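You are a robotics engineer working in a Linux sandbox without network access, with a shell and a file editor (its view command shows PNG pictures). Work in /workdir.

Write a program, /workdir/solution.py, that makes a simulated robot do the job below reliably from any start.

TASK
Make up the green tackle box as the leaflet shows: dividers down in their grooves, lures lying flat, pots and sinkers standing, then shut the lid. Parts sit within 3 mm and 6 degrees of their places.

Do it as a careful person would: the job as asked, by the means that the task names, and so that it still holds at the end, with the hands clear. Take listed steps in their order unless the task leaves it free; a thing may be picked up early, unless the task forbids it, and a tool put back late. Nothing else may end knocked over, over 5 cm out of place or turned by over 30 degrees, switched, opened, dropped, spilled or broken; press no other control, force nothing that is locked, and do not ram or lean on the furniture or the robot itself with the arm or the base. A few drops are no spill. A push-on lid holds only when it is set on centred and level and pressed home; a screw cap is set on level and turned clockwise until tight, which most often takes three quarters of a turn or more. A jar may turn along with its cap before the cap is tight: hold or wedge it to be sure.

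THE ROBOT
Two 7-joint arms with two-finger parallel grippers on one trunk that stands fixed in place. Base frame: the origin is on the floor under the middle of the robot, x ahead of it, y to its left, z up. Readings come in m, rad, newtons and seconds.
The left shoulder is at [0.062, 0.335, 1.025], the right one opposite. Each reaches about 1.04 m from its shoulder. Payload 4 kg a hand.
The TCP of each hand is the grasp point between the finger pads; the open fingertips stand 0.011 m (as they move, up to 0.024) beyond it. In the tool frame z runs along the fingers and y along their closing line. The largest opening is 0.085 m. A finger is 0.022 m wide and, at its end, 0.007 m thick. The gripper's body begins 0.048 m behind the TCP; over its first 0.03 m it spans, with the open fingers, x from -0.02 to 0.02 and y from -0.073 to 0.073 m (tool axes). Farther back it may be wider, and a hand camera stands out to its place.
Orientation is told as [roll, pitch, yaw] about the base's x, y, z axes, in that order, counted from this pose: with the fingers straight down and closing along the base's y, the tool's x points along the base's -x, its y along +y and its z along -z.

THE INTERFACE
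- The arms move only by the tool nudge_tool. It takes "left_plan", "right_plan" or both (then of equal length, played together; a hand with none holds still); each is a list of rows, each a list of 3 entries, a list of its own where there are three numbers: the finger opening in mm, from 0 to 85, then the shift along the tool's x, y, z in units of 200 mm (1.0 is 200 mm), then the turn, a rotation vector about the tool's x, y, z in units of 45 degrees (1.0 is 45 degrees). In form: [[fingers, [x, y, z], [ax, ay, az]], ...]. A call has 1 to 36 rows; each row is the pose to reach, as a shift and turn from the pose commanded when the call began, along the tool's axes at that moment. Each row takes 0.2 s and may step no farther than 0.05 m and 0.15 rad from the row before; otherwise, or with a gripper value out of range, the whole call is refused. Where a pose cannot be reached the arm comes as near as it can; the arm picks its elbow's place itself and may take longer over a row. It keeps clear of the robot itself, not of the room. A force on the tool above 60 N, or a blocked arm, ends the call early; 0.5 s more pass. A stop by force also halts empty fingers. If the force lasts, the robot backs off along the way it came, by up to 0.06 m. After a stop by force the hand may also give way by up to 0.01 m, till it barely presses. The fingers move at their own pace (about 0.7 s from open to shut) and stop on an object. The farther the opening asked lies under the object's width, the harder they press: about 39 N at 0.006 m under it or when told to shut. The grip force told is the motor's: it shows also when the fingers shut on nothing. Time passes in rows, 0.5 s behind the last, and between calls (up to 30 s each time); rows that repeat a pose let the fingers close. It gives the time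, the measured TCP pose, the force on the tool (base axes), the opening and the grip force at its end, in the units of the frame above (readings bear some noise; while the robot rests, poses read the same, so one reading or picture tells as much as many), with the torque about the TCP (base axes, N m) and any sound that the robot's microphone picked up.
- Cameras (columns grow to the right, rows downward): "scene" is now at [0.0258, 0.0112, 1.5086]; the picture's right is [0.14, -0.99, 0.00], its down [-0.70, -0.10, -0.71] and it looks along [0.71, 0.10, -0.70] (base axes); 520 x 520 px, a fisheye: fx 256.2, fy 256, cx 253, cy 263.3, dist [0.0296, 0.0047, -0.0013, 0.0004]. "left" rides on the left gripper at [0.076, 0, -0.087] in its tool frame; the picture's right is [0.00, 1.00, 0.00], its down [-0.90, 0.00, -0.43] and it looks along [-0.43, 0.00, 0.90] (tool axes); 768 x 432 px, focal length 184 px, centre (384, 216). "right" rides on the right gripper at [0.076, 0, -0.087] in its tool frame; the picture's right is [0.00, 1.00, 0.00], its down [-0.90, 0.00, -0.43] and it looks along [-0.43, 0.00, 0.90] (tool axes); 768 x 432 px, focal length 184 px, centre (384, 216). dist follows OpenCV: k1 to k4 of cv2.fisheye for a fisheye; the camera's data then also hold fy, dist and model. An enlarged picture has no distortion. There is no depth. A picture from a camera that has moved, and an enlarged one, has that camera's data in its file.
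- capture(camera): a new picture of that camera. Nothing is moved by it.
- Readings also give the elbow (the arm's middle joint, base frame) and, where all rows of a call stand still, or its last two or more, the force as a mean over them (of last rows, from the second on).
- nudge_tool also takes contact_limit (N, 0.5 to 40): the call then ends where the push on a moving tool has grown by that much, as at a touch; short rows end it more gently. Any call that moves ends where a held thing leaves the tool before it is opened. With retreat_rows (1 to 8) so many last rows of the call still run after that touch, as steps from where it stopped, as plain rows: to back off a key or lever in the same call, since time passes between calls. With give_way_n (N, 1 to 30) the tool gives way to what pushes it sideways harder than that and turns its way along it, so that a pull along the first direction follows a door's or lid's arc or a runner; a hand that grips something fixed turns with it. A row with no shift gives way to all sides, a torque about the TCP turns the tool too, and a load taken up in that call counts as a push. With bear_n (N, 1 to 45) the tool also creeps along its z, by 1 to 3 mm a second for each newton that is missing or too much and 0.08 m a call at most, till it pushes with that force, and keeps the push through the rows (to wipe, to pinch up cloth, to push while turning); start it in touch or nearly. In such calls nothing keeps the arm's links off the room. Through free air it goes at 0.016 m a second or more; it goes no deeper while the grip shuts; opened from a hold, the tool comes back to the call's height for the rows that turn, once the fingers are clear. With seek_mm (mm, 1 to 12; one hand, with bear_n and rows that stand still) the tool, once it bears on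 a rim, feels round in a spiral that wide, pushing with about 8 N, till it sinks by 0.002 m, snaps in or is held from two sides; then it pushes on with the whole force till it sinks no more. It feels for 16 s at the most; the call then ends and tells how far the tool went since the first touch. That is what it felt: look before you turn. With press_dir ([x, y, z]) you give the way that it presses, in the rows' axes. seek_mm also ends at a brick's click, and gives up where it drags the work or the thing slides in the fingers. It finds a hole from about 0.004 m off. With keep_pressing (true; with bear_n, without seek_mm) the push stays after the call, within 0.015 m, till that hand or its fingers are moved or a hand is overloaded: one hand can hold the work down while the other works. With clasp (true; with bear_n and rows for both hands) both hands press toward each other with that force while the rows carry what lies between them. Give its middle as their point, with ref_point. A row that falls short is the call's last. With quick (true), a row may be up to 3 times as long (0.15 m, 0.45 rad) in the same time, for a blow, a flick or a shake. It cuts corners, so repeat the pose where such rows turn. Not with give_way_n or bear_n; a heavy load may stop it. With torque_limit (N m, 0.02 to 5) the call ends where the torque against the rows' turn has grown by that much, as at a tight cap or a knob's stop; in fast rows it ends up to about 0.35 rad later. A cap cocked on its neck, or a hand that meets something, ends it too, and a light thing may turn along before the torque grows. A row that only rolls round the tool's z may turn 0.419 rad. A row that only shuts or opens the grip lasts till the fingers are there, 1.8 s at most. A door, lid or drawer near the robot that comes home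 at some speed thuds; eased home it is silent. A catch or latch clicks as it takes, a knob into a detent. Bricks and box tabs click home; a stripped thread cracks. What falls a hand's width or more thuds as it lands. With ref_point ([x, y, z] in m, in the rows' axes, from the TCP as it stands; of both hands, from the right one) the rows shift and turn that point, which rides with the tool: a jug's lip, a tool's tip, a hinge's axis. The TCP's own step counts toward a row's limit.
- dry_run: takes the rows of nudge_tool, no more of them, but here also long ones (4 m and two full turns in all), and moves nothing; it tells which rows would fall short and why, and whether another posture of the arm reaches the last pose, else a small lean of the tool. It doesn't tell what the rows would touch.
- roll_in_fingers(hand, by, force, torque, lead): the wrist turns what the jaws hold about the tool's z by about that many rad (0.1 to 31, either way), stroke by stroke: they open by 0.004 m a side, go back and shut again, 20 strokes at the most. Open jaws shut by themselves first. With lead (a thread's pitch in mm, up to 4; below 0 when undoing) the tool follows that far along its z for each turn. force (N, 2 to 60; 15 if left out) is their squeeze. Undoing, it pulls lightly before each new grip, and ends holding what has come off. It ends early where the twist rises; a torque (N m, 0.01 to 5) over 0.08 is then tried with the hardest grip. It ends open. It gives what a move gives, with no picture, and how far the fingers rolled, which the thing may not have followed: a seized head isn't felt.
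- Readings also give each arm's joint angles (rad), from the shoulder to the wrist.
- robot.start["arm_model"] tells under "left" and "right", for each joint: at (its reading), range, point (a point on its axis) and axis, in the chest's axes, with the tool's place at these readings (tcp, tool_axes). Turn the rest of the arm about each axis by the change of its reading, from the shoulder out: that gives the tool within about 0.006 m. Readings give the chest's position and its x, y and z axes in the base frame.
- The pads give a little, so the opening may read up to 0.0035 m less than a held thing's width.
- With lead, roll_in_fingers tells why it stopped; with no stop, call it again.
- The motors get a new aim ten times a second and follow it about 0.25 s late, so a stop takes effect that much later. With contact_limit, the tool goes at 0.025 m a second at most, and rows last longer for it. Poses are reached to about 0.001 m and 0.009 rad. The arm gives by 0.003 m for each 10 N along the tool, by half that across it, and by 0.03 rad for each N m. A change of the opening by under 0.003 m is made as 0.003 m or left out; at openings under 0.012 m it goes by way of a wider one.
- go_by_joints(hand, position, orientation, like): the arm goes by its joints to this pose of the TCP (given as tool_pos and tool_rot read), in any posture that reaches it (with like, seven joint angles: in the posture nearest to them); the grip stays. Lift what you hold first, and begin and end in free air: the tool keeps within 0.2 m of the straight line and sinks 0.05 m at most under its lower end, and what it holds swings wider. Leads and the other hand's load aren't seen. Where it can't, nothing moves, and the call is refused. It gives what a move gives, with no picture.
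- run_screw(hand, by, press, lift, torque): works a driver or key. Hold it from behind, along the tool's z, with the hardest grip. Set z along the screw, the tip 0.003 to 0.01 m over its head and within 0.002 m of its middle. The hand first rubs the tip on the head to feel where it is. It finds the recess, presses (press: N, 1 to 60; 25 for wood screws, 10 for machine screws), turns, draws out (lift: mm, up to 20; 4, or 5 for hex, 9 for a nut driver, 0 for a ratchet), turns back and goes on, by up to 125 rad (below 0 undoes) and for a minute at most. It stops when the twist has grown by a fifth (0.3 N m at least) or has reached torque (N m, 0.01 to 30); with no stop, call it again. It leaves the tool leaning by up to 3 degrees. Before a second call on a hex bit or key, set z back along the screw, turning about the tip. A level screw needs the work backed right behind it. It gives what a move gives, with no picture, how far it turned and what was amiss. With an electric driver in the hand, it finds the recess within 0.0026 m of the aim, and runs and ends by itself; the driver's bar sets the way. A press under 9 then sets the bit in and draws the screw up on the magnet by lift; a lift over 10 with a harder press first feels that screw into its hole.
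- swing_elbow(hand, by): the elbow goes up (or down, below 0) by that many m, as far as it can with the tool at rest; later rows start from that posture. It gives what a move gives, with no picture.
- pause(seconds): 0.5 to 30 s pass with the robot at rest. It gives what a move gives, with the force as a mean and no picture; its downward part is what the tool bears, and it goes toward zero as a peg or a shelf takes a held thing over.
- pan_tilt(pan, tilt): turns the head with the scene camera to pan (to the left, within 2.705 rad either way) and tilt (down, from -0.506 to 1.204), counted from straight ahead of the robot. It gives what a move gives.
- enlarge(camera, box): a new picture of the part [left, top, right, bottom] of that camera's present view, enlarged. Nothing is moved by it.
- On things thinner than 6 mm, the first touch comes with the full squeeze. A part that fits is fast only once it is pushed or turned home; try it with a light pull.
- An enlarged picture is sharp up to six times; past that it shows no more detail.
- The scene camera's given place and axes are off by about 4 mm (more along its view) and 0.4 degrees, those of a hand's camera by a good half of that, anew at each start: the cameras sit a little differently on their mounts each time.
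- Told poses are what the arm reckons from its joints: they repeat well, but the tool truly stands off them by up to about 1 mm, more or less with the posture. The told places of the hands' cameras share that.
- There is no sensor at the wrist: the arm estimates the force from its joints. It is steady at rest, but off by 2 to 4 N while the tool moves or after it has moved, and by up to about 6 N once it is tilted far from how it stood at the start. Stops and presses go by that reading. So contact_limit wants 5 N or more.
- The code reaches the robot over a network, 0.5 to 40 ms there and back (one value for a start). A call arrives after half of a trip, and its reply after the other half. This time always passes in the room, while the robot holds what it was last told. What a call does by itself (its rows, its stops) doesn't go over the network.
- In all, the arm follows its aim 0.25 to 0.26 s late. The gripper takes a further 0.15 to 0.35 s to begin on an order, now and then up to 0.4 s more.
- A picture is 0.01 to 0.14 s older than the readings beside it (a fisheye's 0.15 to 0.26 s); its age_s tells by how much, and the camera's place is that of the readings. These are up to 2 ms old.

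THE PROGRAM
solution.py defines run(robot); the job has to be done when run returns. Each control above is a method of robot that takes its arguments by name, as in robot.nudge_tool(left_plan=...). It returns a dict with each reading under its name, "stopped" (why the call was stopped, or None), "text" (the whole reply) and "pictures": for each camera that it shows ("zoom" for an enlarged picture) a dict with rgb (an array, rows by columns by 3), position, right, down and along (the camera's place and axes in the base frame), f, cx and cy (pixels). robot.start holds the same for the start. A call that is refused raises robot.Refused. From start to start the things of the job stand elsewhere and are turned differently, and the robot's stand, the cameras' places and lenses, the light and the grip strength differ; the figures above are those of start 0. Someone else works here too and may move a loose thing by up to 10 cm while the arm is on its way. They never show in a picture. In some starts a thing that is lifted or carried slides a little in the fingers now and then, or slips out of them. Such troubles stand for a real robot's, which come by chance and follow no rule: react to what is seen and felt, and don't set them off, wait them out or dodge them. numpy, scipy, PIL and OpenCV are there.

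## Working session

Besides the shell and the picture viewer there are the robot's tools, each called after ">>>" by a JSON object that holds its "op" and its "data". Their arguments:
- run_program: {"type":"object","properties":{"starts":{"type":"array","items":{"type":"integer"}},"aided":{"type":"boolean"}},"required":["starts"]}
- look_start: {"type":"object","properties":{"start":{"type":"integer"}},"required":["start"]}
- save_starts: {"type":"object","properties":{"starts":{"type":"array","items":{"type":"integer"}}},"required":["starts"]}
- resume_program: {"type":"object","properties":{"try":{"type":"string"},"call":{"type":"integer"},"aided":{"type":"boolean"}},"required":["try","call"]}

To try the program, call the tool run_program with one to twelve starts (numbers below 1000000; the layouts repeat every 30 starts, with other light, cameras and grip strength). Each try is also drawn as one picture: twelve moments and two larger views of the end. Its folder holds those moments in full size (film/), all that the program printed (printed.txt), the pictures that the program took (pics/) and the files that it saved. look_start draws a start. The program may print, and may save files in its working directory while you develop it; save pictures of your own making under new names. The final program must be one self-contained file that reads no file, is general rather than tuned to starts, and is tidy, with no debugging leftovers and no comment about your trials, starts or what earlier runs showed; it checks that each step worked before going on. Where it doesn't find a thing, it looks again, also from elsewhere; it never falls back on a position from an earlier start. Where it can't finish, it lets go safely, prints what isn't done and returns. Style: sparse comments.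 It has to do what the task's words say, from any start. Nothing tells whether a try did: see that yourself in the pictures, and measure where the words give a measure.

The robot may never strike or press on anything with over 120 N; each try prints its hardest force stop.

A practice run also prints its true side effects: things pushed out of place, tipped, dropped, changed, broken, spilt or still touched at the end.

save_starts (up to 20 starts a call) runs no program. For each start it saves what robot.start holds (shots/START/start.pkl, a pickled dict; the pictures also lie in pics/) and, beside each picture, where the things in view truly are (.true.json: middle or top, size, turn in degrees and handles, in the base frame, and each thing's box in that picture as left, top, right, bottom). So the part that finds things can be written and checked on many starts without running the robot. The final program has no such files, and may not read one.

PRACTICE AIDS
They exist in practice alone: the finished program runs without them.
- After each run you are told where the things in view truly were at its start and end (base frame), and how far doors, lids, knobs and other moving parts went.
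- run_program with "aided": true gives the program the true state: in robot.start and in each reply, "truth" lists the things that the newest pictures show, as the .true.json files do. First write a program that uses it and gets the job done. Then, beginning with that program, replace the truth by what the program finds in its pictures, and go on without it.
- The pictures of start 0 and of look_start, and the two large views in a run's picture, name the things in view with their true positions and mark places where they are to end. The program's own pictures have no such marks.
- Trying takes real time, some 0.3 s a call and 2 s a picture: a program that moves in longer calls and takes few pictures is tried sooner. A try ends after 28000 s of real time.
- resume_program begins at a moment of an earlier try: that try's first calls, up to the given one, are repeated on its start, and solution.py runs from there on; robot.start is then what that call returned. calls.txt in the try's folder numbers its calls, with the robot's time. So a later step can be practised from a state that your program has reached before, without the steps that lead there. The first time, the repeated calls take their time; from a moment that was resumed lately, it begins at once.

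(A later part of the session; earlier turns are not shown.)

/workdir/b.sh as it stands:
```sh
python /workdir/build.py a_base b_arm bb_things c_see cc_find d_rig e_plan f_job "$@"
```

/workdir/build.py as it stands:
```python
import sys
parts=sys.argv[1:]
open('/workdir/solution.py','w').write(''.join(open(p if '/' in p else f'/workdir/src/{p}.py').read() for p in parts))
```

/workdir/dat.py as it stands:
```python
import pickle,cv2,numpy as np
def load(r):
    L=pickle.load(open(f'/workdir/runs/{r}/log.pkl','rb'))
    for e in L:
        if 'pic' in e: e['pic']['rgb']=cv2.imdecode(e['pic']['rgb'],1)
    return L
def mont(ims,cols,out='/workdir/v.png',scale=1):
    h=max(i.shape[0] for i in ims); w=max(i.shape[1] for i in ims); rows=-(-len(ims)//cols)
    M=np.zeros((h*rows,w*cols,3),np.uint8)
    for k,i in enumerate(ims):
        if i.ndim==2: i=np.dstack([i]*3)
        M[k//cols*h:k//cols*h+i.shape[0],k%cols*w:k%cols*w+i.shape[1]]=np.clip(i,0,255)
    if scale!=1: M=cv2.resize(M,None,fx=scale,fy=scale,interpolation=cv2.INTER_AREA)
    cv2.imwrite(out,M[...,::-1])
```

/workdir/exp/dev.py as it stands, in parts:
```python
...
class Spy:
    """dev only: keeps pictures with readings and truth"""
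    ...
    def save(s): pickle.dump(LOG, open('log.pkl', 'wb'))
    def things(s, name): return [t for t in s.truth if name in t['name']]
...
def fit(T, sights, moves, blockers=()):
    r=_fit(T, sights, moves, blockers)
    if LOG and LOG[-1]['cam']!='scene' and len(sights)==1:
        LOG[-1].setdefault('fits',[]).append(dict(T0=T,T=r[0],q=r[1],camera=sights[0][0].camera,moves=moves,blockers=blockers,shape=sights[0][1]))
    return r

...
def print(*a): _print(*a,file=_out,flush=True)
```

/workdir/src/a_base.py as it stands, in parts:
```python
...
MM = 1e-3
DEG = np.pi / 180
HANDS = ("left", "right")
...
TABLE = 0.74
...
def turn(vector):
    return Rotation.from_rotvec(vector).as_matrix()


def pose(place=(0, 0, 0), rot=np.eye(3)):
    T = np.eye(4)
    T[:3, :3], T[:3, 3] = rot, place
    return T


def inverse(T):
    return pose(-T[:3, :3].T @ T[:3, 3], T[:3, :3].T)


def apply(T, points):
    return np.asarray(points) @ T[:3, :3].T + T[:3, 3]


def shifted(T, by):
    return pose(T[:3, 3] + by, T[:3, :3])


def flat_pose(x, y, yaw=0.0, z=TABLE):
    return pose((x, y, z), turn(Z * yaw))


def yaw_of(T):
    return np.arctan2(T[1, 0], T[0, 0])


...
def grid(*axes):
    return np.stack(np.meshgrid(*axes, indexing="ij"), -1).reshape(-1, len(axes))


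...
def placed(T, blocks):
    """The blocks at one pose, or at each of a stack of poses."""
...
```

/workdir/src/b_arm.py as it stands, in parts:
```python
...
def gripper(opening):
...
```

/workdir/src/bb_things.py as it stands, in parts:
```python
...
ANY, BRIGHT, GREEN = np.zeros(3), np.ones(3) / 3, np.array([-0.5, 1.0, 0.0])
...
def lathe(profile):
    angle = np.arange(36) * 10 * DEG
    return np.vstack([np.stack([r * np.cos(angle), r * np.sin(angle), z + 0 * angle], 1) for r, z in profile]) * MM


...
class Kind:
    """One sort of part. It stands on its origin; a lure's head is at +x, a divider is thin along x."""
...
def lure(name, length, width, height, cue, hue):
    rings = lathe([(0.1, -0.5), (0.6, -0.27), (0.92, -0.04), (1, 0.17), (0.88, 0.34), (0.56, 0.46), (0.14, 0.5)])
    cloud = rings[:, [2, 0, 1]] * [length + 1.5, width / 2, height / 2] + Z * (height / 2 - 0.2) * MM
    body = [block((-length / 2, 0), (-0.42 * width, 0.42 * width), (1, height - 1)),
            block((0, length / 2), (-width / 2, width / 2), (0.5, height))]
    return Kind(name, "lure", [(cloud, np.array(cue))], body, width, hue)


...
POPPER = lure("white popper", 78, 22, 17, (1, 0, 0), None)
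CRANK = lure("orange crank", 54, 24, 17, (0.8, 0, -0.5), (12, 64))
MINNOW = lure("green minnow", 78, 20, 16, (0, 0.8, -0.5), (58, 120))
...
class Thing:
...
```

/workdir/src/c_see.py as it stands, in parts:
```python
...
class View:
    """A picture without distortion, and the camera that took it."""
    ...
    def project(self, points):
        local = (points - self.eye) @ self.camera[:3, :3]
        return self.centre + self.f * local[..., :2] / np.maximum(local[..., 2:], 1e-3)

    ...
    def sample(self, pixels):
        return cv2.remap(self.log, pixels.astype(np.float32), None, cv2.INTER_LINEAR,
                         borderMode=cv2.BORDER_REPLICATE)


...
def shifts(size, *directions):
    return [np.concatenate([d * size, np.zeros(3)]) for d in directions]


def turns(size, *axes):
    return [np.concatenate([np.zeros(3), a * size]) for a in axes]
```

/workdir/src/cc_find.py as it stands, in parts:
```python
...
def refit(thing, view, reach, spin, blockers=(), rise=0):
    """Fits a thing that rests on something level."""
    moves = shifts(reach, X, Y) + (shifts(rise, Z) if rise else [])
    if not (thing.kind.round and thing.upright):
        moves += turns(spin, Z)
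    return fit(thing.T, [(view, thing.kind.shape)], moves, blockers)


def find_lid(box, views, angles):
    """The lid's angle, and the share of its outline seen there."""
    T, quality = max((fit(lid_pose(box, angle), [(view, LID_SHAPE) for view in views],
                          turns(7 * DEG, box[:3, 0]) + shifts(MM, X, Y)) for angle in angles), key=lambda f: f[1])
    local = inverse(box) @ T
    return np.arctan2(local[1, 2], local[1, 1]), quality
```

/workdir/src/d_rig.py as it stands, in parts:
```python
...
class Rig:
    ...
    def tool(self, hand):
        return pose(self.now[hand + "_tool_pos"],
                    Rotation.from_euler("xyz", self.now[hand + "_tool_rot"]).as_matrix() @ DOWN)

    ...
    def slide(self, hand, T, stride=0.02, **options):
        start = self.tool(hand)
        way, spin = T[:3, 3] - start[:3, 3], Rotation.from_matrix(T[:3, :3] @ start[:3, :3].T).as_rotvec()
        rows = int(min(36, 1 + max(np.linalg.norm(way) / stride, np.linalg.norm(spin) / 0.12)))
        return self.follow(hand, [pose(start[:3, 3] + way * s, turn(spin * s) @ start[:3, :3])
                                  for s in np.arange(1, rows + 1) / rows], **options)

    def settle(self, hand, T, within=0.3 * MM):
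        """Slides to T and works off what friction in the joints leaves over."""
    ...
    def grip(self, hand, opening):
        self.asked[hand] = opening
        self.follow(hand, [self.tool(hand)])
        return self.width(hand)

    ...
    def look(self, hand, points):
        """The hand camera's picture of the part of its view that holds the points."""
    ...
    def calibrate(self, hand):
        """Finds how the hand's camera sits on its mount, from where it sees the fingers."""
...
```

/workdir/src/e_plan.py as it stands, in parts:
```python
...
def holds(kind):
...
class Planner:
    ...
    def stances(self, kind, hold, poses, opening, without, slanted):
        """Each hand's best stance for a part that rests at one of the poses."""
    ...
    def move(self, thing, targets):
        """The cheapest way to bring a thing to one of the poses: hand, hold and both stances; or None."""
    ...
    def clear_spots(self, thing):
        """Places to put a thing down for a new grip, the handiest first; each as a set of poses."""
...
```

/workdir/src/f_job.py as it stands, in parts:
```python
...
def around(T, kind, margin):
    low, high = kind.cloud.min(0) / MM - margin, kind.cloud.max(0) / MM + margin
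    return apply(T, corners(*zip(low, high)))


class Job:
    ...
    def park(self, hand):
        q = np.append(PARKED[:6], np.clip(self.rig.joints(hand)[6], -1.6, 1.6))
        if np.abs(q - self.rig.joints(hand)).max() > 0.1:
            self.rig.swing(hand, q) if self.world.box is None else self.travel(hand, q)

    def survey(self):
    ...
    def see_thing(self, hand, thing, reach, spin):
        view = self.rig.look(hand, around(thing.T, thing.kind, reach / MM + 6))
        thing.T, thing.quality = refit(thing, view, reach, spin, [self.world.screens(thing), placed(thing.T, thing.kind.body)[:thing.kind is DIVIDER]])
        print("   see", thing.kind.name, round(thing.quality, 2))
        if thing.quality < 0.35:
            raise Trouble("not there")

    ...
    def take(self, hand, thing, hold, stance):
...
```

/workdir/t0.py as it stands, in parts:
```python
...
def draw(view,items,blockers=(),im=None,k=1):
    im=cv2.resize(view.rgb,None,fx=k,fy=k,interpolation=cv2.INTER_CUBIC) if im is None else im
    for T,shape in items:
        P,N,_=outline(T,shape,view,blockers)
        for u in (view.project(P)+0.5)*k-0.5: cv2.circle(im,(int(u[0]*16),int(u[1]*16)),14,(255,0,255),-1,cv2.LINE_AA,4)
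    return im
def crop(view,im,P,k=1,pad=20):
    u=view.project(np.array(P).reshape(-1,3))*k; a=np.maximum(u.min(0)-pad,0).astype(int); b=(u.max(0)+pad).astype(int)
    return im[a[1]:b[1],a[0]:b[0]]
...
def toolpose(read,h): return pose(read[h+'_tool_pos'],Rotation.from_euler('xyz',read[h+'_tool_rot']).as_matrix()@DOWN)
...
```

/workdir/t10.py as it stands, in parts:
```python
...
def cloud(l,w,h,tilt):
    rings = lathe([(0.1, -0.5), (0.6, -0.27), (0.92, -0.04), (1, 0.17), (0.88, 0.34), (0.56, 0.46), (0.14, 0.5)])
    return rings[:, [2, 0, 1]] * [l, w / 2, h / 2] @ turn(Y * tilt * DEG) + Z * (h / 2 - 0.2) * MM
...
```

```bash
cd /workdir; cat > exp/roll.py <<'E'

def run(robot):
    robot=Spy(robot); job=Job(robot); rig=job.rig; w=job.world
    import traceback
    try:
        for hand in HANDS: job.park(hand); rig.calibrate(hand)
        job.survey()
        for kind in (MINNOW,CRANK,POPPER):
            robot.tag=kind.name
            thing=[t for t in w.loose if t.kind is kind][0]; hold=holds(kind)[0]; s=None
            for hold in holds(kind)[:2]:
                s=s or job.planner.stances(kind,hold,thing.T[None],hold.wide,thing,True)
                if s: break
            if not s: continue
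            h=min(s,key=lambda h:s[h].price); job.take(h,thing,hold,s[h]); T=thing.T
            def tilt():
                rig.look(h,around(T,kind,14)); t=robot.things(kind.name)[0]
                return t,'t%d y%.0f z%.0f'%(t['tilt'],apply(inverse(T0),t['centre'])[1]/MM,(t['centre'][2]-TABLE)/MM)
            T0=T
            for roll in (4,-4,8,-8,14,-14,20,-25,-25,25,25,50,-50):
                T0=T; M=pose(kind.middle); G=T@M@pose(Z*(1+abs(roll)/9)*MM,turn(X*roll*DEG))@inverse(M)@hold.tool
                rig.slide(h,shifted(G,0.012*Z)); rig.slide(h,shifted(G,-0.006*Z),0.004,contact_limit=6); a=tilt()[1]
                rig.grip(h,hold.loose+8); rig.slide(h,shifted(rig.tool(h),0.03*Z)); rig.slide(h,shifted(T@hold.tool,0.04*Z)); rig.grip(h,hold.wide); robot.pause(seconds=1)
                t,b=tilt(); yaw=t['yaw']*DEG; yaw+=np.pi*(np.cos(yaw-yaw_of(T))<0); T=flat_pose(*t['centre'][:2],yaw)
                rig.settle(h,shifted(T@hold.tool,0.02*Z),0.6*MM); tilt(); rig.slide(h,T@hold.tool,0.008,contact_limit=10); wd=rig.grip(h,hold.shut)
                rig.slide(h,shifted(rig.tool(h),0.012*Z))
                print(kind.name,roll,'held',a,'| let go',b,'| regrip',tilt()[1].split()[0],round(wd,1))
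            rig.slide(h,T@hold.tool); rig.grip(h,hold.wide); rig.slide(h,shifted(rig.tool(h),0.07*Z)); job.held=None; w.loose.append(Thing(kind,T))
    except Exception:
        print(traceback.format_exc())
    robot.save()
E
sh b.sh exp/dev.py exp/roll.py
```

```text
(no output)
```

>>> {"op": "run_program", "data": {"starts": [9], "aided": true}}

```text
start 9: the program ran to its end; ended at 452 s after 474 calls; force stops 0; side effects: none; picture: runs/022_start9/film.png
truly, at the start (base frame, m): green tackle box middle [0.575, 0.03, 0.757], turned -90.0 degrees; box divider middle [0.408, 0.437, 0.761], turned -80.0 degrees; box divider middle [0.414, 0.403, 0.761], turned -80.0 degrees; box divider middle [0.42, 0.37, 0.761], turned -80.0 degrees; box divider middle [0.426, 0.336, 0.761], turned -80.0 degrees; box divider middle [0.432, 0.303, 0.761], turned -80.0 degrees; box divider middle [0.438, 0.269, 0.761], turned -80.0 degrees; green minnow lure middle [0.576, 0.495, 0.748], turned 66.0 degrees; white popper lure middle [0.541, 0.401, 0.748], turned 142.0 degrees; orange crank lure middle [0.635, 0.229, 0.748], turned -82.0 degrees; yellow shot pot middle [0.462, 0.045, 0.753], turned 35.0 degrees; blue swivel pot middle [0.503, -0.162, 0.753], turned 29.0 degrees; red bead pot middle [0.474, -0.301, 0.753], turned -140.0 degrees; bell sinker middle [0.46, -0.022, 0.753], turned 89.0 degrees; bell sinker middle [0.575, -0.155, 0.753], turned 149.0 degrees; bell sinker middle [0.554, -0.334, 0.753], turned 72.0 degrees
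truly, at the end (base frame, m): green tackle box middle [0.575, 0.03, 0.757], turned -90.0 degrees; box divider middle [0.401, 0.434, 0.761], turned -83.0 degrees; box divider middle [0.405, 0.4, 0.761], turned -83.0 degrees; box divider middle [0.409, 0.366, 0.761], turned -83.0 degrees; box divider middle [0.418, 0.333, 0.761], turned -84.0 degrees; box divider middle [0.418, 0.299, 0.761], turned -83.0 degrees; box divider middle [0.422, 0.265, 0.761], turned -83.0 degrees; green minnow lure middle [0.576, 0.495, 0.748], turned 66.0 degrees; white popper lure middle [0.532, 0.378, 0.749], turned 140.0 degrees; orange crank lure middle [0.654, 0.223, 0.748], turned -89.0 degrees; yellow shot pot middle [0.462, 0.045, 0.753], turned 35.0 degrees; blue swivel pot middle [0.503, -0.162, 0.753], turned 29.0 degrees; red bead pot middle [0.474, -0.301, 0.753], turned -140.0 degrees; bell sinker middle [0.46, -0.022, 0.753], turned 89.0 degrees; bell sinker middle [0.575, -0.155, 0.753], turned 149.0 degrees; bell sinker middle [0.554, -0.334, 0.753], turned 72.0 degrees
```

```bash
cd /workdir; grep -v "stopped in row" runs/022*/log.txt | cut -c1-150
```

```text
   see orange crank 0.87
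   see orange crank 0.8
   grip 24.0 18.3
   held [0.1 0.  0.1] [-0.  -1.2 -0. ] 0.57
orange crank 4 held t6 y0 z9 | let go t3 y1 z8 | regrip t2 24.0
orange crank -4 held t2 y1 z9 | let go t3 y1 z8 | regrip t3 24.0
orange crank 8 held t5 y-0 z9 | let go t3 y0 z8 | regrip t3 24.0
orange crank -8 held t6 y1 z9 | let go t3 y1 z8 | regrip t3 24.0
orange crank 14 held t11 y-0 z9 | let go t3 y3 z8 | regrip t3 24.0
orange crank -14 held t17 y0 z9 | let go t3 y-3 z8 | regrip t3 24.0
orange crank 20 held t18 y-0 z10 | let go t3 y2 z8 | regrip t3 24.0
orange crank -25 held t22 y1 z11 | let go t3 y-6 z8 | regrip t3 24.0
orange crank -25 held t23 y-0 z10 | let go t3 y-5 z8 | regrip t3 24.0
orange crank 25 held t28 y0 z11 | let go t3 y7 z8 | regrip t3 24.0
orange crank 25 held t22 y0 z11 | let go t3 y8 z8 | regrip t3 24.0
orange crank 50 held t53 y1 z16 | let go t3 y15 z8 | regrip t3 24.0
orange crank -50 held t21 y-1 z22 | let go t3 y-7 z8 | regrip t3 24.0
   see white popper 0.93
   see white popper 0.91
   grip 21.6 17.6
   held [ 0.3 -0.4 -0.7] [-0.  -0.3 -0. ] 0.74
white popper 4 held t6 y0 z9 | let go t25 y5 z8 | regrip t26 21.6
white popper -4 held t27 y1 z8 | let go t25 y0 z8 | regrip t25 21.9
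white popper 8 held t17 y0 z8 | let go t25 y0 z8 | regrip t22 21.9
white popper -8 held t29 y0 z8 | let go t25 y0 z8 | regrip t25 21.9
white popper 14 held t11 y-1 z8 | let go t11 y-1 z8 | regrip t11 21.6
white popper -14 held t25 y-0 z8 | let go t25 y1 z8 | regrip t25 21.9
white popper 20 held t6 y0 z9 | let go t25 y3 z8 | regrip t25 21.6
white popper -25 held t50 y0 z10 | let go t3 y-9 z8 | regrip t3 21.9
white popper -25 held t22 y0 z10 | let go t25 y1 z8 | regrip t25 21.9
   [410 392s] the left forearm leant on something, up to 8 N | hardest press of base, trunk or arm so far: 40 N | stops so far: 2
   [412 395s] the left forearm leant on something, up to 6 N | hardest press of base, trunk or arm so far: 40 N | stops so far: 3
   [413 396s] hardest press of base, trunk or arm so far: 40 N | stops so far: 3
   [414 397s] hardest press of base, trunk or arm so far: 40 N | stops so far: 3
   [416 398s] hardest press of base, trunk or arm so far: 40 N | stops so far: 3
   [418 400s] hardest press of base, trunk or arm so far: 40 N | stops so far: 3
   [419 402s] hardest press of base, trunk or arm so far: 40 N | stops so far: 3
   [420 402s] hardest press of base, trunk or arm so far: 40 N | stops so far: 3
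white popper 25 held t3 y9 z18 | let go t25 y12 z8 | regrip t25 21.9
   [425 407s] the left forearm leant on something, up to 4 N | hardest press of base, trunk or arm so far: 40 N | stops so far: 4
   [427 410s] the left forearm leant on something, up to 6 N | hardest press of base, trunk or arm so far: 40 N | stops so far: 5
   [428 411s] hardest press of base, trunk or arm so far: 40 N | stops so far: 5
   [429 412s] hardest press of base, trunk or arm so far: 40 N | stops so far: 5
   [431 413s] hardest press of base, trunk or arm so far: 40 N | stops so far: 5
   [432 414s] hardest press of base, trunk or arm so far: 40 N | stops so far: 5
   [433 415s] hardest press of base, trunk or arm so far: 40 N | stops so far: 5
   [434 415s] hardest press of base, trunk or arm so far: 40 N | stops so far: 5
   [435 416s] hardest press of base, trunk or arm so far: 40 N | stops so far: 5
   [437 417s] hardest press of base, trunk or arm so far: 40 N | stops so far: 5
   [438 419s] hardest press of base, trunk or arm so far: 40 N | stops so far: 5
   [439 420s] hardest press of base, trunk or arm so far: 40 N | stops so far: 5
white popper 25 held t3 y1 z10 | let go t25 y5 z8 | regrip t25 21.9
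   [444 424s] the left forearm leant on something, up to 6 N | hardest press of base, trunk or arm so far: 40 N | stops so far: 7
   [446 426s] the left forearm leant on something, up to 4 N | hardest press of base, trunk or arm so far: 40 N | stops so far: 8
   [447 427s] hardest press of base, trunk or arm so far: 40 N | stops so far: 8
   [448 429s] hardest press of base, trunk or arm so far: 40 N | stops so far: 8
   [450 430s] hardest press of base, trunk or arm so far: 40 N | stops so far: 8
   [451 430s] hardest press of base, trunk or arm so far: 40 N | stops so far: 8
   [453 432s] hardest press of base, trunk or arm so far: 40 N | stops so far: 8
   [454 433s] hardest press of base, trunk or arm so far: 40 N | stops so far: 8
   [455 434s] hardest press of base, trunk or arm so far: 40 N | stops so far: 8
white popper 50 held t4 y3 z24 | let go t25 y11 z8 | regrip t24 21.6
   [457 436s] hardest press of base, trunk or arm so far: 40 N | stops so far: 8
   [460 438s] hardest press of base, trunk or arm so far: 40 N | stops so far: 8
   [461 439s] hardest press of base, trunk or arm so far: 40 N | stops so far: 8
   [462 441s] hardest press of base, trunk or arm so far: 40 N | stops so far: 8
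   [463 442s] hardest press of base, trunk or arm so far: 40 N | stops so far: 8
   [464 444s] hardest press of base, trunk or arm so far: 40 N | stops so far: 8
   [466 445s] hardest press of base, trunk or arm so far: 40 N | stops so far: 8
   [468 446s] hardest press of base, trunk or arm so far: 40 N | stops so far: 8
   [469 448s] hardest press of base, trunk or arm so far: 40 N | stops so far: 8
   [470 448s] hardest press of base, trunk or arm so far: 40 N | stops so far: 8
white popper -50 held t73 y-2 z33 | let go t103 y-5 z10 | regrip t103 17.7
   [472 449s] hardest press of base, trunk or arm so far: 40 N | stops so far: 8
   [473 450s] hardest press of base, trunk or arm so far: 40 N | stops so far: 8
   [474 452s] hardest press of base, trunk or arm so far: 40 N | stops so far: 8
```

```bash
cd /workdir
cat > exp/roll.py <<'E'

def run(robot):
    robot=Spy(robot); job=Job(robot); rig=job.rig; w=job.world
    import traceback
    try:
        for hand in HANDS: job.park(hand); rig.calibrate(hand)
        job.survey()
        for kind in (MINNOW,POPPER):
            robot.tag=kind.name
            thing=[t for t in w.loose if t.kind is kind][0]
            for spot in job.planner.clear_spots(thing):
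                m=job.planner.move(thing,spot)
                if m: break
            _,h,hold,pick,put=m
            job.take(h,thing,hold,pick); T=job.put(h,hold,put,False)
            hold=[x for x in holds(kind)[:2] if np.dot((T@x.tool)[:3,0],rig.tool(h)[:3,0])>0][0]
            def tilt():
                rig.look(h,around(T,kind,14)); t=robot.things(kind.name)[0]
                return t,'t%d y%.0f'%(t['tilt'],apply(inverse(T0),t['centre'])[1]/MM)
            T0=T; todo=[(r,g) for g in (0.8,3) for r in (0,3,-3,6,0,-1.5,1.5,10)]; fixes=itertools.cycle([(28,0.8),(25,0.8),(31,0.8),(26,3)])
            for n in range(30):
                rig.slide(h,shifted(T@hold.tool,0.03*Z)); rig.grip(h,hold.wide)
                t,b=tilt(); print('   ->',b)
                if not todo: break
                yaw=t['yaw']*DEG; yaw+=np.pi*(np.cos(yaw-yaw_of(T))<0); th=Thing(kind,flat_pose(*t['centre'][:2],yaw)); job.see_thing(h,th,3*MM,3*DEG); T0=T=th.T
                rig.settle(h,shifted(T@hold.tool,0.02*Z),0.6*MM); rig.slide(h,T@hold.tool,0.008,contact_limit=10); rig.settle(h,T@hold.tool,0.5*MM); wd=rig.grip(h,hold.shut)
                rig.slide(h,shifted(rig.tool(h),0.012*Z))
                roll,gap=todo.pop(0) if t['tilt']<8 else next(fixes)
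                M=pose(kind.middle); G=T@M@pose(Z*(abs(roll)/20)*MM,turn(X*roll*DEG))@inverse(M)@hold.tool
                rig.settle(h,shifted(G,0.008*Z)); rig.slide(h,shifted(G,-0.0007*Z),0.004,contact_limit=7); a=tilt()[1]
                w1=rig.grip(h,wd+gap); robot.pause(seconds=0.5); c=tilt()[1]; rig.grip(h,wd+gap+5)
                print(kind.name,'from',t['tilt'],'roll',roll,'gap',gap,round(w1-wd,1),'held',a,'| caged',c)
                rig.slide(h,shifted(rig.tool(h),0.02*Z))
            rig.slide(h,shifted(rig.tool(h),0.05*Z)); w.loose.append(Thing(kind,T))
    except Exception:
        print(traceback.format_exc())
    robot.save()
E
sh b.sh exp/dev.py exp/roll.py
```

```text
(no output)
```

>>> {"op": "run_program", "data": {"starts": [2], "aided": true}}

```text
start 2: the program ran to its end; ended at 314 s after 343 calls; force stops 0; side effects: tb minnow on the floor; picture: runs/023_start2/film.png
truly, at the start (base frame, m): green tackle box middle [0.656, 0.035, 0.757], turned 32.0 degrees; box divider middle [0.463, 0.284, 0.761], turned -88.0 degrees; box divider middle [0.464, 0.25, 0.761], turned -88.0 degrees; box divider middle [0.465, 0.216, 0.761], turned -88.0 degrees; box divider middle [0.466, 0.182, 0.761], turned -88.0 degrees; box divider middle [0.468, 0.148, 0.761], turned -88.0 degrees; box divider middle [0.469, 0.114, 0.761], turned -88.0 degrees; green minnow lure middle [0.581, 0.288, 0.748], turned -71.0 degrees; white popper lure middle [0.668, 0.398, 0.748], turned -78.0 degrees; orange crank lure middle [0.514, 0.379, 0.748], turned 11.0 degrees; yellow shot pot middle [0.729, -0.177, 0.753], turned -101.0 degrees; blue swivel pot middle [0.599, -0.144, 0.753], turned -121.0 degrees; red bead pot middle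 [0.738, -0.372, 0.753], turned 35.0 degrees; bell sinker middle [0.537, -0.193, 0.753], turned -71.0 degrees; bell sinker middle [0.492, -0.187, 0.753], turned -102.0 degrees; bell sinker middle [0.765, -0.326, 0.753], turned 90.0 degrees
truly, at the end (base frame, m): green tackle box middle [0.656, 0.035, 0.757], turned 32.0 degrees; box divider middle [0.463, 0.284, 0.761], turned -88.0 degrees; box divider middle [0.464, 0.25, 0.761], turned -88.0 degrees; box divider middle [0.465, 0.216, 0.761], turned -88.0 degrees; box divider middle [0.466, 0.182, 0.761], turned -88.0 degrees; box divider middle [0.468, 0.148, 0.761], turned -88.0 degrees; box divider middle [0.469, 0.114, 0.761], turned -88.0 degrees; green minnow lure middle [0.221, -0.063, 0.008], turned -54.0 degrees; white popper lure middle [0.668, 0.398, 0.748], turned -78.0 degrees; orange crank lure middle [0.514, 0.379, 0.748], turned 11.0 degrees; yellow shot pot middle [0.729, -0.177, 0.753], turned -101.0 degrees; blue swivel pot middle [0.599, -0.144, 0.753], turned -121.0 degrees; red bead pot middle [0.738, -0.372, 0.753], turned 35.0 degrees; bell sinker middle [0.537, -0.193, 0.753], turned -71.0 degrees; bell sinker middle [0.492, -0.187, 0.753], turned -102.0 degrees; bell sinker middle [0.765, -0.326, 0.753], turned 90.0 degrees
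```

```bash
cd /workdir; grep -v "stopped in row\|^   see" runs/023*/log.txt | cut -c1-120 | awk '/^[a-z]/{printf "\n"} {printf "%s", $0}' | sed 's/green //; s/white //; s/  */ /g'
```

```text
 grip 19.9 18.3 held [-0.5 -0.2 2.3] [ 0. -2.8 0. ] 0.67 held [-1.2 -0.3 1.9] [ 0. -2.9 0. ] 0.64 open 21.6 -> t11 y1
minnow from 11 roll 28 gap 0.8 1.3 held t17 y-0 | caged t24 y8 -> t25 y8
minnow from 25 roll 25 gap 0.8 0.8 held t4 y0 | caged t29 y4 -> t25 y4
minnow from 25 roll 31 gap 0.8 0.9 held t7 y1 | caged t25 y8 -> t25 y8
minnow from 25 roll 26 gap 3 3.0 held t3 y0 | caged t25 y3 -> t25 y3
minnow from 25 roll 28 gap 0.8 0.8 held t5 y-1 | caged t27 y4 -> t25 y4
minnow from 25 roll 25 gap 0.8 0.8 held t3 y0 | caged t26 y4 -> t25 y4
minnow from 25 roll 31 gap 0.8 0.4 held t6 y-1 | caged t25 y6 -> t25 y6
minnow from 25 roll 26 gap 3 3.1 held t4 y0 | caged t25 y7 -> t25 y7
minnow from 25 roll 28 gap 0.8 0.8 held t4 y1 | caged t27 y6 -> t25 y6
minnow from 25 roll 25 gap 0.8 0.8 held t3 y-0 | caged t27 y5 -> t25 y5
minnow from 25 roll 31 gap 0.8 0.9 held t5 y0 | caged t25 y6 -> t25 y6
minnow from 25 roll 26 gap 3 2.5 held t3 y-1 | caged t25 y5 -> t25 y5
minnow from 25 roll 28 gap 0.8 1.3 held t4 y1 | caged t33 y9 [339 311s] heard: thud -> t171 y148Traceback (most recent call last): File "solution.py", line 1175, in run yaw=t['yaw']*DEG; yaw+=np.pi*(np.cos(yaw-yaw_of(T))<0); th=Thing(kind,flat_pose(*t['centre'][:2],yaw)); job.see_thin ~~~~~~~~~~~~ File "solution.py", line 1017, in see_thing raise Trouble("not there")<run_path>.Trouble: not there
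```

```bash
cd /workdir; cat > t11.py <<'E'
from t0 import *
ims=[]
for r,tag,sl in (('022_start9','popper',slice(3,17)),('023_start2','minnow',slice(0,14))):
    L=[e for e in load(r) if tag in e['tag'] and e['cam']!='scene'][sl]
    for e in L:
        t=[t for t in e['truth'] if tag in t['name']][0]; v=View(e['pic'])
        T=pose(t['centre'],turn(Z*t['yaw']*DEG)@turn(Z*-90*DEG))
        U=np.arange(-19,19,1/3); V=np.arange(46,-46,-1/3)
        P=apply(T,grid(V,U,[0])[:,[1,0,2]]*MM).reshape(len(V),len(U),3)
        im=cv2.remap(v.rgb,v.project(P).astype(np.float32),None,cv2.INTER_CUBIC)
        cv2.putText(im,'t%d z%.0f'%(t['tilt'],(t['centre'][2]-TABLE)/MM),(2,270),0,0.55,(255,255,0),1); ims.append(im)
mont(ims,14)
E
python t11.py
```

```text
(no output)
```

View /workdir/v.png

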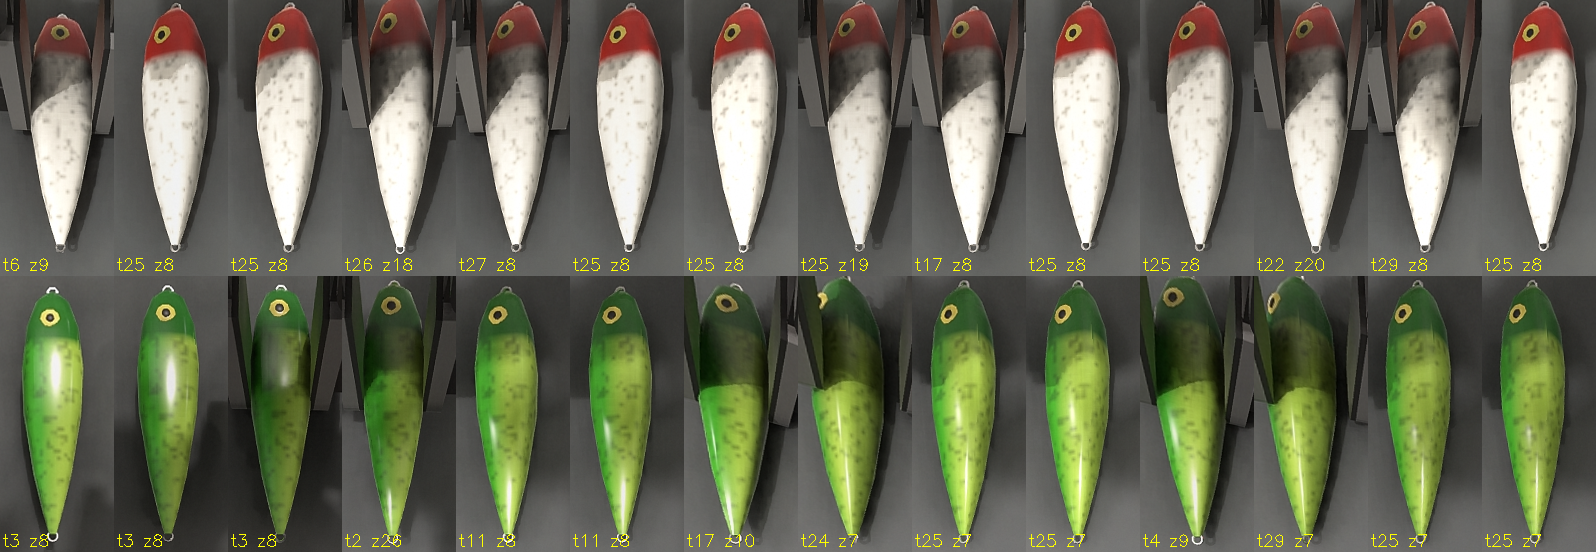

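```bash
cd /workdir; cat > t12.py <<'E'
from t0 import *
def views(r,tag):
    L=load(r); mounts={}
    for e in L:
        if 'fits' in e and e['cam']!='scene': mounts[e['cam']]=inverse(toolpose(e['read'],e['cam']))@e['fits'][0]['camera']
    for e in L:
        if tag in e['tag'] and e['cam']!='scene' and e['truth']:
            t=[t for t in e['truth'] if tag in t['name']]; W=toolpose(e['read'],e['cam'])
            if t: yield View(e['pic'],W@mounts[e['cam']],placed(W,gripper(e['read'][e['cam']+'_width']*1e3))),t[0],e
if __name__=='__main__':
  for kind,tag in ((MINNOW,'minnow'),(POPPER,'popper'),(CRANK,'crank')):
    out=[]
    for r in ('019_start13','019_start48','016_start14','022_start9','023_start2'):
        for v,t,e in views(r,tag):
            if t['tilt']>3 or e['by'][0]!='see_thing' or len(out)>9: continue
            T=pose(np.array(t['centre'])-Z*0.008,turn(Z*t['yaw']*DEG)); T,q=refit(Thing(kind,T),v,4*MM,3*DEG)
            L={'minnow':78,'popper':78,'crank':54}[tag]; z={'minnow':14.2,'popper':14.6,'crank':15.6}[tag]
            best=max(((fit(T@pose(np.array([x0*L,1,z])*MM),[(v,[(lathe([(r1,0)]),np.array([-.3,1,-.7])+0.15),(lathe([(r2,0)]),-BRIGHT)])],shifts(4*MM,T[:3,0],T[:3,1])),r1,r2) for x0 in (0.3,0.38) for r1 in (2.6,3,3.4) for r2 in (1.2,1.5)),key=lambda f:f[0][1])
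            out.append([*((inverse(T)@best[0][0])[:2,3]/MM),best[0][1],best[1],best[2],apply(inverse(T),v.eye)[0]/MM,q])
    print(tag); print(np.round(out,2))
E
python t12.py
```

```text
Traceback (most recent call last):
  File "/workdir/t12.py", line 14, in <module>
    for v,t,e in views(r,tag):
                 ~~~~~^^^^^^^
  File "/workdir/t12.py", line 9, in views
    if t: yield View(e['pic'],W@mounts[e['cam']],placed(W,gripper(e['read'][e['cam']+'_width']*1e3))),t[0],e
                                ~~~~~~^^^^^^^^^^
KeyError: 'left'
```

```bash
cd /workdir; sed -i "s/if t: yield/if t and e['cam'] in mounts: yield/" t12.py; python t12.py
```

```text
minnow
[[ 27.96   0.76   0.73   3.     1.2   84.09   0.83]
 [ 27.64   0.57   0.71   3.     1.2   83.47   0.76]
 [ 27.44   0.43   0.78   3.     1.2   82.85   0.71]
 [ 28.47   0.65   0.67   3.4    1.2  -68.01   0.86]
 [ 28.71   0.65   0.74   3.     1.2  -61.02   0.83]]
popper
[[ 28.59   0.74   0.93   3.     1.2  -69.17   0.91]
 [ 29.02   0.67   0.93   3.     1.2  -63.32   0.87]
 [ 28.37   0.7    0.92   3.     1.2  -63.76   0.88]
 [ 28.46   0.69   0.94   3.     1.2  -64.77   0.93]
 [ 28.79   0.66   0.91   2.6    1.2  -68.31   0.91]]
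crank
[[ 19.37   0.51   0.78   3.     1.2   83.29   0.84]
 [ 19.15   0.56   0.74   3.     1.2   73.72   0.82]
 [ 19.47   0.48   0.72   3.     1.2   73.56   0.75]
 [ 19.54   0.65   0.8    2.6    1.2  -79.92   0.86]
 [ 19.73   0.69   0.82   2.6    1.2  -80.96   0.8 ]]
```

```bash
cd /workdir; python - <<'E'
s=open('src/bb_things.py').read()
s=s.replace("""    return Kind(name, "lure", [(cloud, np.array(cue))], body, width, hue)""","""    eye = np.array([0.362 * length, 0.62, 0.9 * height]) * MM
    shape = [(cloud, np.array(cue)), (lathe([(2.9, 0)]) + eye, np.array([0, 1, -0.4])), (lathe([(1.2, 0)]) + eye, -BRIGHT)]
    return Kind(name, "lure", shape, body, width, hue)""")
open('src/bb_things.py','w').write(s)
E
cat > t13.py <<'E'
from t12 import *
for kind,tag,r in ((MINNOW,'minnow','023_start2'),(POPPER,'popper','022_start9'),(CRANK,'crank','022_start9'),(MINNOW,'minnow','016_start14'),(POPPER,'popper','019_start13')):
    out=[]
    for v,t,e in list(views(r,tag))[:34]:
        T0=pose(np.array(t['centre'])-Z*0.008,turn(Z*t['yaw']*DEG))
        T,q=fit(T0,[(v,kind.shape)],shifts(4*MM,X,Y)+turns(3*DEG,Z)+turns(28*DEG,T0[:3,0]))
        T,q=fit(T,[(v,kind.shape)],shifts(1*MM,X,Y)+turns(1*DEG,Z)+turns(8*DEG,T0[:3,0]))
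        out.append('t%d:%.1f'%(t['tilt'],np.arctan2(T[2,1],T[2,2])/DEG))
    print(tag,' '.join(out))
E
python t13.py
```

```text
minnow t3:-0.6 t3:-0.3 t3:0.0 t2:-4.1 t11:-11.1 t11:-0.2 t17:19.2 t24:15.3 t25:2.2 t25:4.0 t4:-5.1 t29:7.2 t25:-7.2 t25:2.6 t7:14.2 t25:12.2 t25:3.2 t25:3.7 t3:8.8 t25:8.2 t25:-10.9 t25:7.8 t5:2.4 t27:12.4 t25:4.5 t25:0.3 t3:-0.8 t26:7.6 t25:-11.5 t25:4.7 t6:6.1 t25:12.1 t25:4.4 t25:-12.3
popper t3:-0.5 t3:0.0 t3:-0.4 t6:3.1 t25:-9.0 t25:-5.8 t26:-25.4 t27:-16.4 t25:5.9 t25:5.2 t25:-21.2 t17:-16.6 t25:-7.4 t25:5.5 t22:-18.4 t29:-18.8 t25:7.2 t25:-5.9 t25:2.8 t11:7.3 t11:-11.0 t11:-9.9 t11:-10.3 t25:-20.4 t25:-6.5 t25:7.1 t25:-14.8 t6:-4.6 t25:6.2 t25:-6.6 t25:-12.1 t50:-28.5 t3:-0.5 t3:-0.1
crank t3:-0.4 t3:-0.7 t3:-0.6 t6:3.5 t3:-0.7 t3:-0.7 t2:-0.5 t2:-4.2 t3:-4.8 t3:-4.9 t3:-4.4 t5:3.0 t3:-0.7 t3:-0.9 t3:-0.3 t6:-8.3 t3:-4.9 t3:-4.9 t3:-4.3 t11:9.5 t3:-4.8 t3:-4.5 t3:-4.3 t17:13.9 t3:-5.6 t3:-4.9 t3:-4.1 t18:16.1 t3:-0.3 t3:-0.6 t3:-0.0 t22:14.6 t3:-1.3 t3:-0.8
minnow 
popper t3:-0.8 t3:-0.5 t3:-0.7 t3:-0.6 t3:-1.6 t3:-1.0 t3:-0.7
```

```bash
cd /workdir; python - <<'E'
s=open('src/bb_things.py').read()
s=s.replace("""    eye = np.array([0.362 * length, 0.62, 0.9 * height]) * MM
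    shape = [(cloud, np.array(cue)), (lathe([(2.9, 0)]) + eye, np.array([0, 1, -0.4])), (lathe([(1.2, 0)]) + eye, -BRIGHT)]
    return Kind(name, "lure", shape, body, width, hue)""","""    return Kind(name, "lure", [(cloud, np.array(cue))], body, width, hue)""")
open('src/bb_things.py','w').write(s)
s=open('src/cc_find.py').read()
s=s.replace("def find_lid(","""def find_roll(lure, view):
    \"\"\"How far a lure is rolled about its length, told by its eye; None if the eye doesn't show.\"\"\"
    kind, rolls = lure.kind, np.arange(-70, 70, 0.5) * DEG
    eye = lathe([(0.5, 0), (2.05, 0)]) + [0.355 * np.ptp(kind.cloud[:, 0]), 0.7 * MM, 0.41 * kind.height]
    eyes = eye + np.outer(np.arange(-2, 2.1, 0.25), X)[:, None] * MM
    pixels = view.project(apply(lure.T, eyes @ turn(-np.outer(rolls, X))[:, None] + kind.middle))
    colours = view.sample(pixels.reshape(-1, len(eye), 2)) @ np.float32([0.6, 0.6, -0.2])
    pupil, ring = colours[:, :36], colours[:, 36:]
    score = (ring.mean(1) - ring.std(1) - pupil.mean(1) - pupil.std(1)).reshape(len(rolls), -1).max(1)
    weight = np.maximum(score - 0.75 * score.max(), 0) * (np.abs(rolls - rolls[score.argmax()]) < 8 * DEG)
    return np.average(rolls, weights=weight) if score.max() > 0.2 else None


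def find_lid(""")
open('src/cc_find.py','w').write(s)
E
cat > t13.py <<'E'
from t12 import *
for kind,tag,r in ((MINNOW,'minnow','023_start2'),(POPPER,'popper','022_start9'),(CRANK,'crank','022_start9'),(MINNOW,'minnow','019_start48'),(POPPER,'popper','019_start13')):
    out=[]
    for v,t,e in list(views(r,tag))[:40]:
        T0=pose(np.array(t['centre'])-Z*0.008,turn(Z*t['yaw']*DEG))
        T,q=fit(T0,[(v,kind.shape)],shifts(4*MM,X,Y)+turns(3*DEG,Z))
        a=find_roll(Thing(kind,T),v)
        out.append('t%d:%s'%(t['tilt'],a if a is None else round(a/DEG,1)))
    print(tag,' '.join(out))
E
python t13.py
```

```text
minnow t3:-0.1 t3:-0.1 t3:0.1 t2:-6.6 t11:-15.7 t11:-15.8 t17:None t24:None t25:None t25:None t4:None t29:None t25:None t25:None t7:None t25:None t25:None t25:None t3:None t25:None t25:None t25:None t5:None t27:None t25:-25.7 t25:None t3:-1.9 t26:None t25:None t25:None t6:None t25:None t25:None t25:None t4:None t25:None t25:None t25:None t4:1.4 t27:None
popper t3:0.2 t3:0.1 t3:-0.5 t6:3.7 t25:-42.8 t25:-40.0 t26:None t27:None t25:-24.8 t25:-25.2 t25:None t17:None t25:-41.8 t25:-24.9 t22:-27.6 t29:-28.1 t25:-41.4 t25:-25.2 t25:-31.3 t11:-23.7 t11:-15.2 t11:-15.8 t11:-17.5 t25:-24.4 t25:-41.4 t25:-24.4 t25:None t6:None t25:-41.9 t25:-40.8 t25:None t50:None t3:0.5 t3:0.2 t3:-0.3 t22:-21.4 t25:-40.9 t25:-40.3 t25:-24.2 t3:0.6
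crank t3:0.2 t3:-0.2 t3:0.4 t6:5.2 t3:-0.1 t3:-0.3 t2:10.1 t2:-6.5 t3:-7.2 t3:-7.3 t3:-8.7 t5:1.8 t3:-0.2 t3:-0.4 t3:9.1 t6:-13.1 t3:-7.5 t3:-7.4 t3:-8.1 t11:9.5 t3:-7.7 t3:-7.7 t3:-8.6 t17:-23.9 t3:-7.5 t3:-7.3 t3:-8.7 t18:13.7 t3:-0.2 t3:-0.2 t3:-0.3 t22:-33.4 t3:-0.4 t3:-0.2 t3:-0.4 t23:-23.6 t3:-0.1 t3:-0.5 t3:0.5 t28:26.6
minnow t3:-0.5 t3:1.4 t3:1.7 t3:3.1 t3:-3.7 t3:2.7 t3:2.3
popper t3:1.3 t3:1.6 t3:2.4 t3:0.0 t3:-2.1 t3:-0.2 t3:0.4
```

```bash
cd /workdir; cat > t14.py <<'E'
from t12 import *
ims=[]
for kind,tag,r,idx in ((POPPER,'popper','022_start9',(1,4,8,20,37)),(MINNOW,'minnow','023_start2',(1,5,8,24)),(CRANK,'crank','022_start9',(4,8))):
    V=list(views(r,tag))
    for i in idx:
        v,t,e=V[i]
        T0=pose(np.array(t['centre'])-Z*0.008,turn(Z*t['yaw']*DEG))
        T,q=fit(T0,[(v,kind.shape)],shifts(4*MM,X,Y)+turns(3*DEG,Z)); a=find_roll(Thing(kind,T),v)
        im=draw(v,[(T,kind.shape)],k=2); im=crop(v,im,apply(T,kind.cloud),2,10); im=cv2.resize(im,None,fx=500/im.shape[0],fy=500/im.shape[0])
        cv2.putText(im,'t%d %s'%(t['tilt'],a and round(a/DEG)),(2,250),0,0.7,(255,0,0),2); ims.append(im)
mont(ims,11,scale=0.8)
E
python t14.py
```

```text
(no output)
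```

View /workdir/v.png

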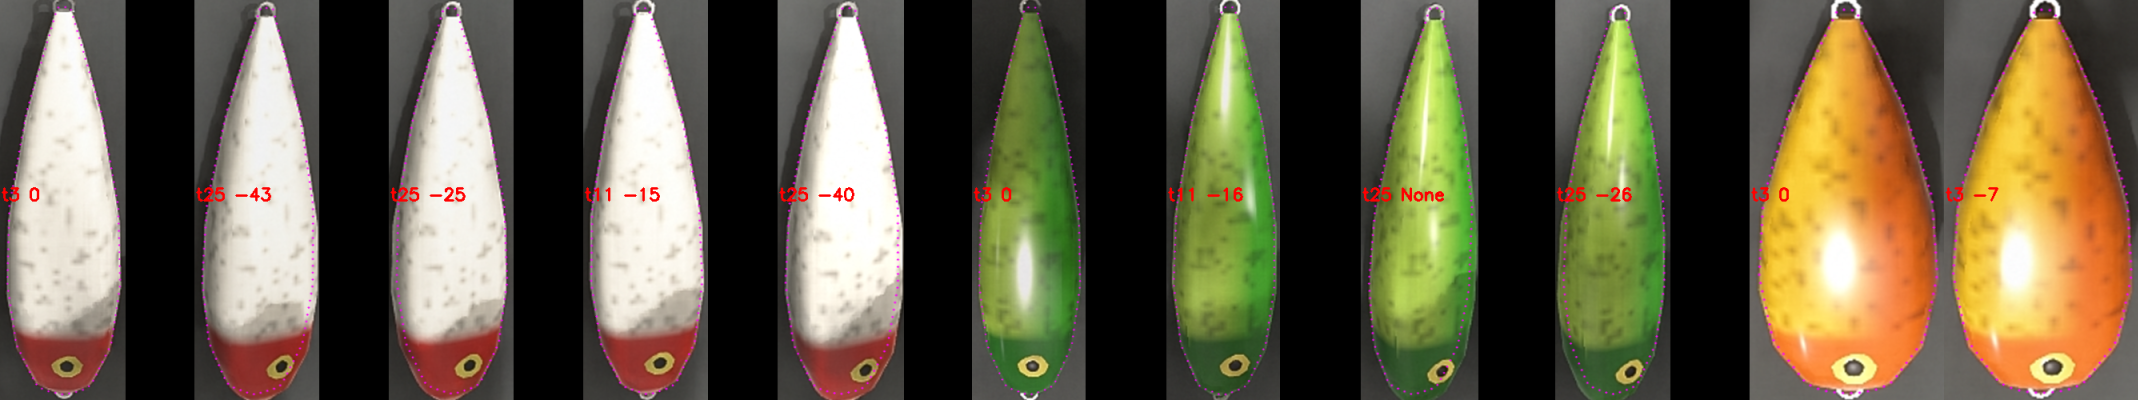

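```bash
cd /workdir; cat > t15.py <<'E'
from t12 import *
import collections
for tag,r in (('minnow','023_start2'),('popper','022_start9'),('crank','022_start9')):
    C=collections.Counter()
    for v,t,e in views(r,tag):
        if t['centre'][2]<0.752 and t['centre'][2]>0.7: C[t['tilt'],round(t['centre'][2]*1e3-740),tuple(round(z*1e3-740) for z in t['foot_top_z']),'held' if e['read'][e['cam']+'_grip_force']>5 else '']+=1
    print(tag,sorted(C.items()))
print(t)
E
python t15.py
```

```text
minnow [((3, 8, (-1, 17), ''), 2), ((3, 8, (-1, 17), 'held'), 1), ((3, 9, (-1, 19), 'held'), 2), ((3, 10, (-1, 20), 'held'), 1), ((3, 10, (0, 20), 'held'), 1), ((4, 9, (-2, 20), 'held'), 1), ((4, 9, (-1, 20), 'held'), 1), ((4, 10, (-1, 20), 'held'), 1), ((4, 10, (-1, 21), 'held'), 1), ((5, 10, (-1, 21), 'held'), 1), ((5, 10, (0, 21), 'held'), 1), ((6, 11, (0, 22), 'held'), 1), ((7, 10, (-1, 21), 'held'), 1), ((11, 8, (-2, 18), ''), 2), ((17, 10, (-1, 21), 'held'), 1), ((24, 7, (-6, 21), ''), 1), ((25, 7, (-6, 21), ''), 30), ((26, 7, (-7, 21), ''), 1), ((27, 7, (-7, 21), ''), 3), ((29, 7, (-7, 21), ''), 1), ((33, 8, (-5, 20), ''), 1)]
popper [((3, 8, (-1, 18), ''), 4), ((3, 8, (-1, 18), 'held'), 1), ((3, 10, (-1, 21), 'held'), 1), ((6, 9, (-3, 20), 'held'), 1), ((6, 9, (-2, 19), 'held'), 1), ((11, 8, (-2, 19), ''), 2), ((11, 8, (-2, 19), 'held'), 1), ((17, 8, (-4, 21), 'held'), 1), ((22, 10, (-2, 23), 'held'), 1), ((25, 8, (-7, 22), ''), 20), ((25, 8, (-7, 22), 'held'), 1), ((27, 8, (-7, 23), 'held'), 1), ((29, 8, (-7, 23), 'held'), 1), ((50, 10, (-6, 27), 'held'), 1), ((103, 10, (-4, 24), ''), 3)]
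crank [((2, 9, (0, 17), 'held'), 1), ((3, 8, (-1, 18), ''), 28), ((3, 8, (-1, 18), 'held'), 1), ((5, 9, (-1, 19), 'held'), 1), ((6, 9, (-2, 19), 'held'), 1), ((6, 9, (-1, 19), 'held'), 1), ((11, 9, (-2, 20), 'held'), 1), ((17, 9, (-3, 22), 'held'), 1), ((18, 10, (-2, 22), 'held'), 1), ((22, 11, (-2, 24), 'held'), 1), ((22, 11, (-1, 24), 'held'), 1), ((23, 10, (-2, 23), 'held'), 1), ((28, 11, (-2, 25), 'held'), 1)]
{'name': 'orange crank lure', 'centre': [0.652, 0.223, 0.76], 'size': [0.054, 0.024, 0.017], 'yaw': -89.0, 'tilt': 3, 'foot_top_z': [0.751, 0.769]}
```

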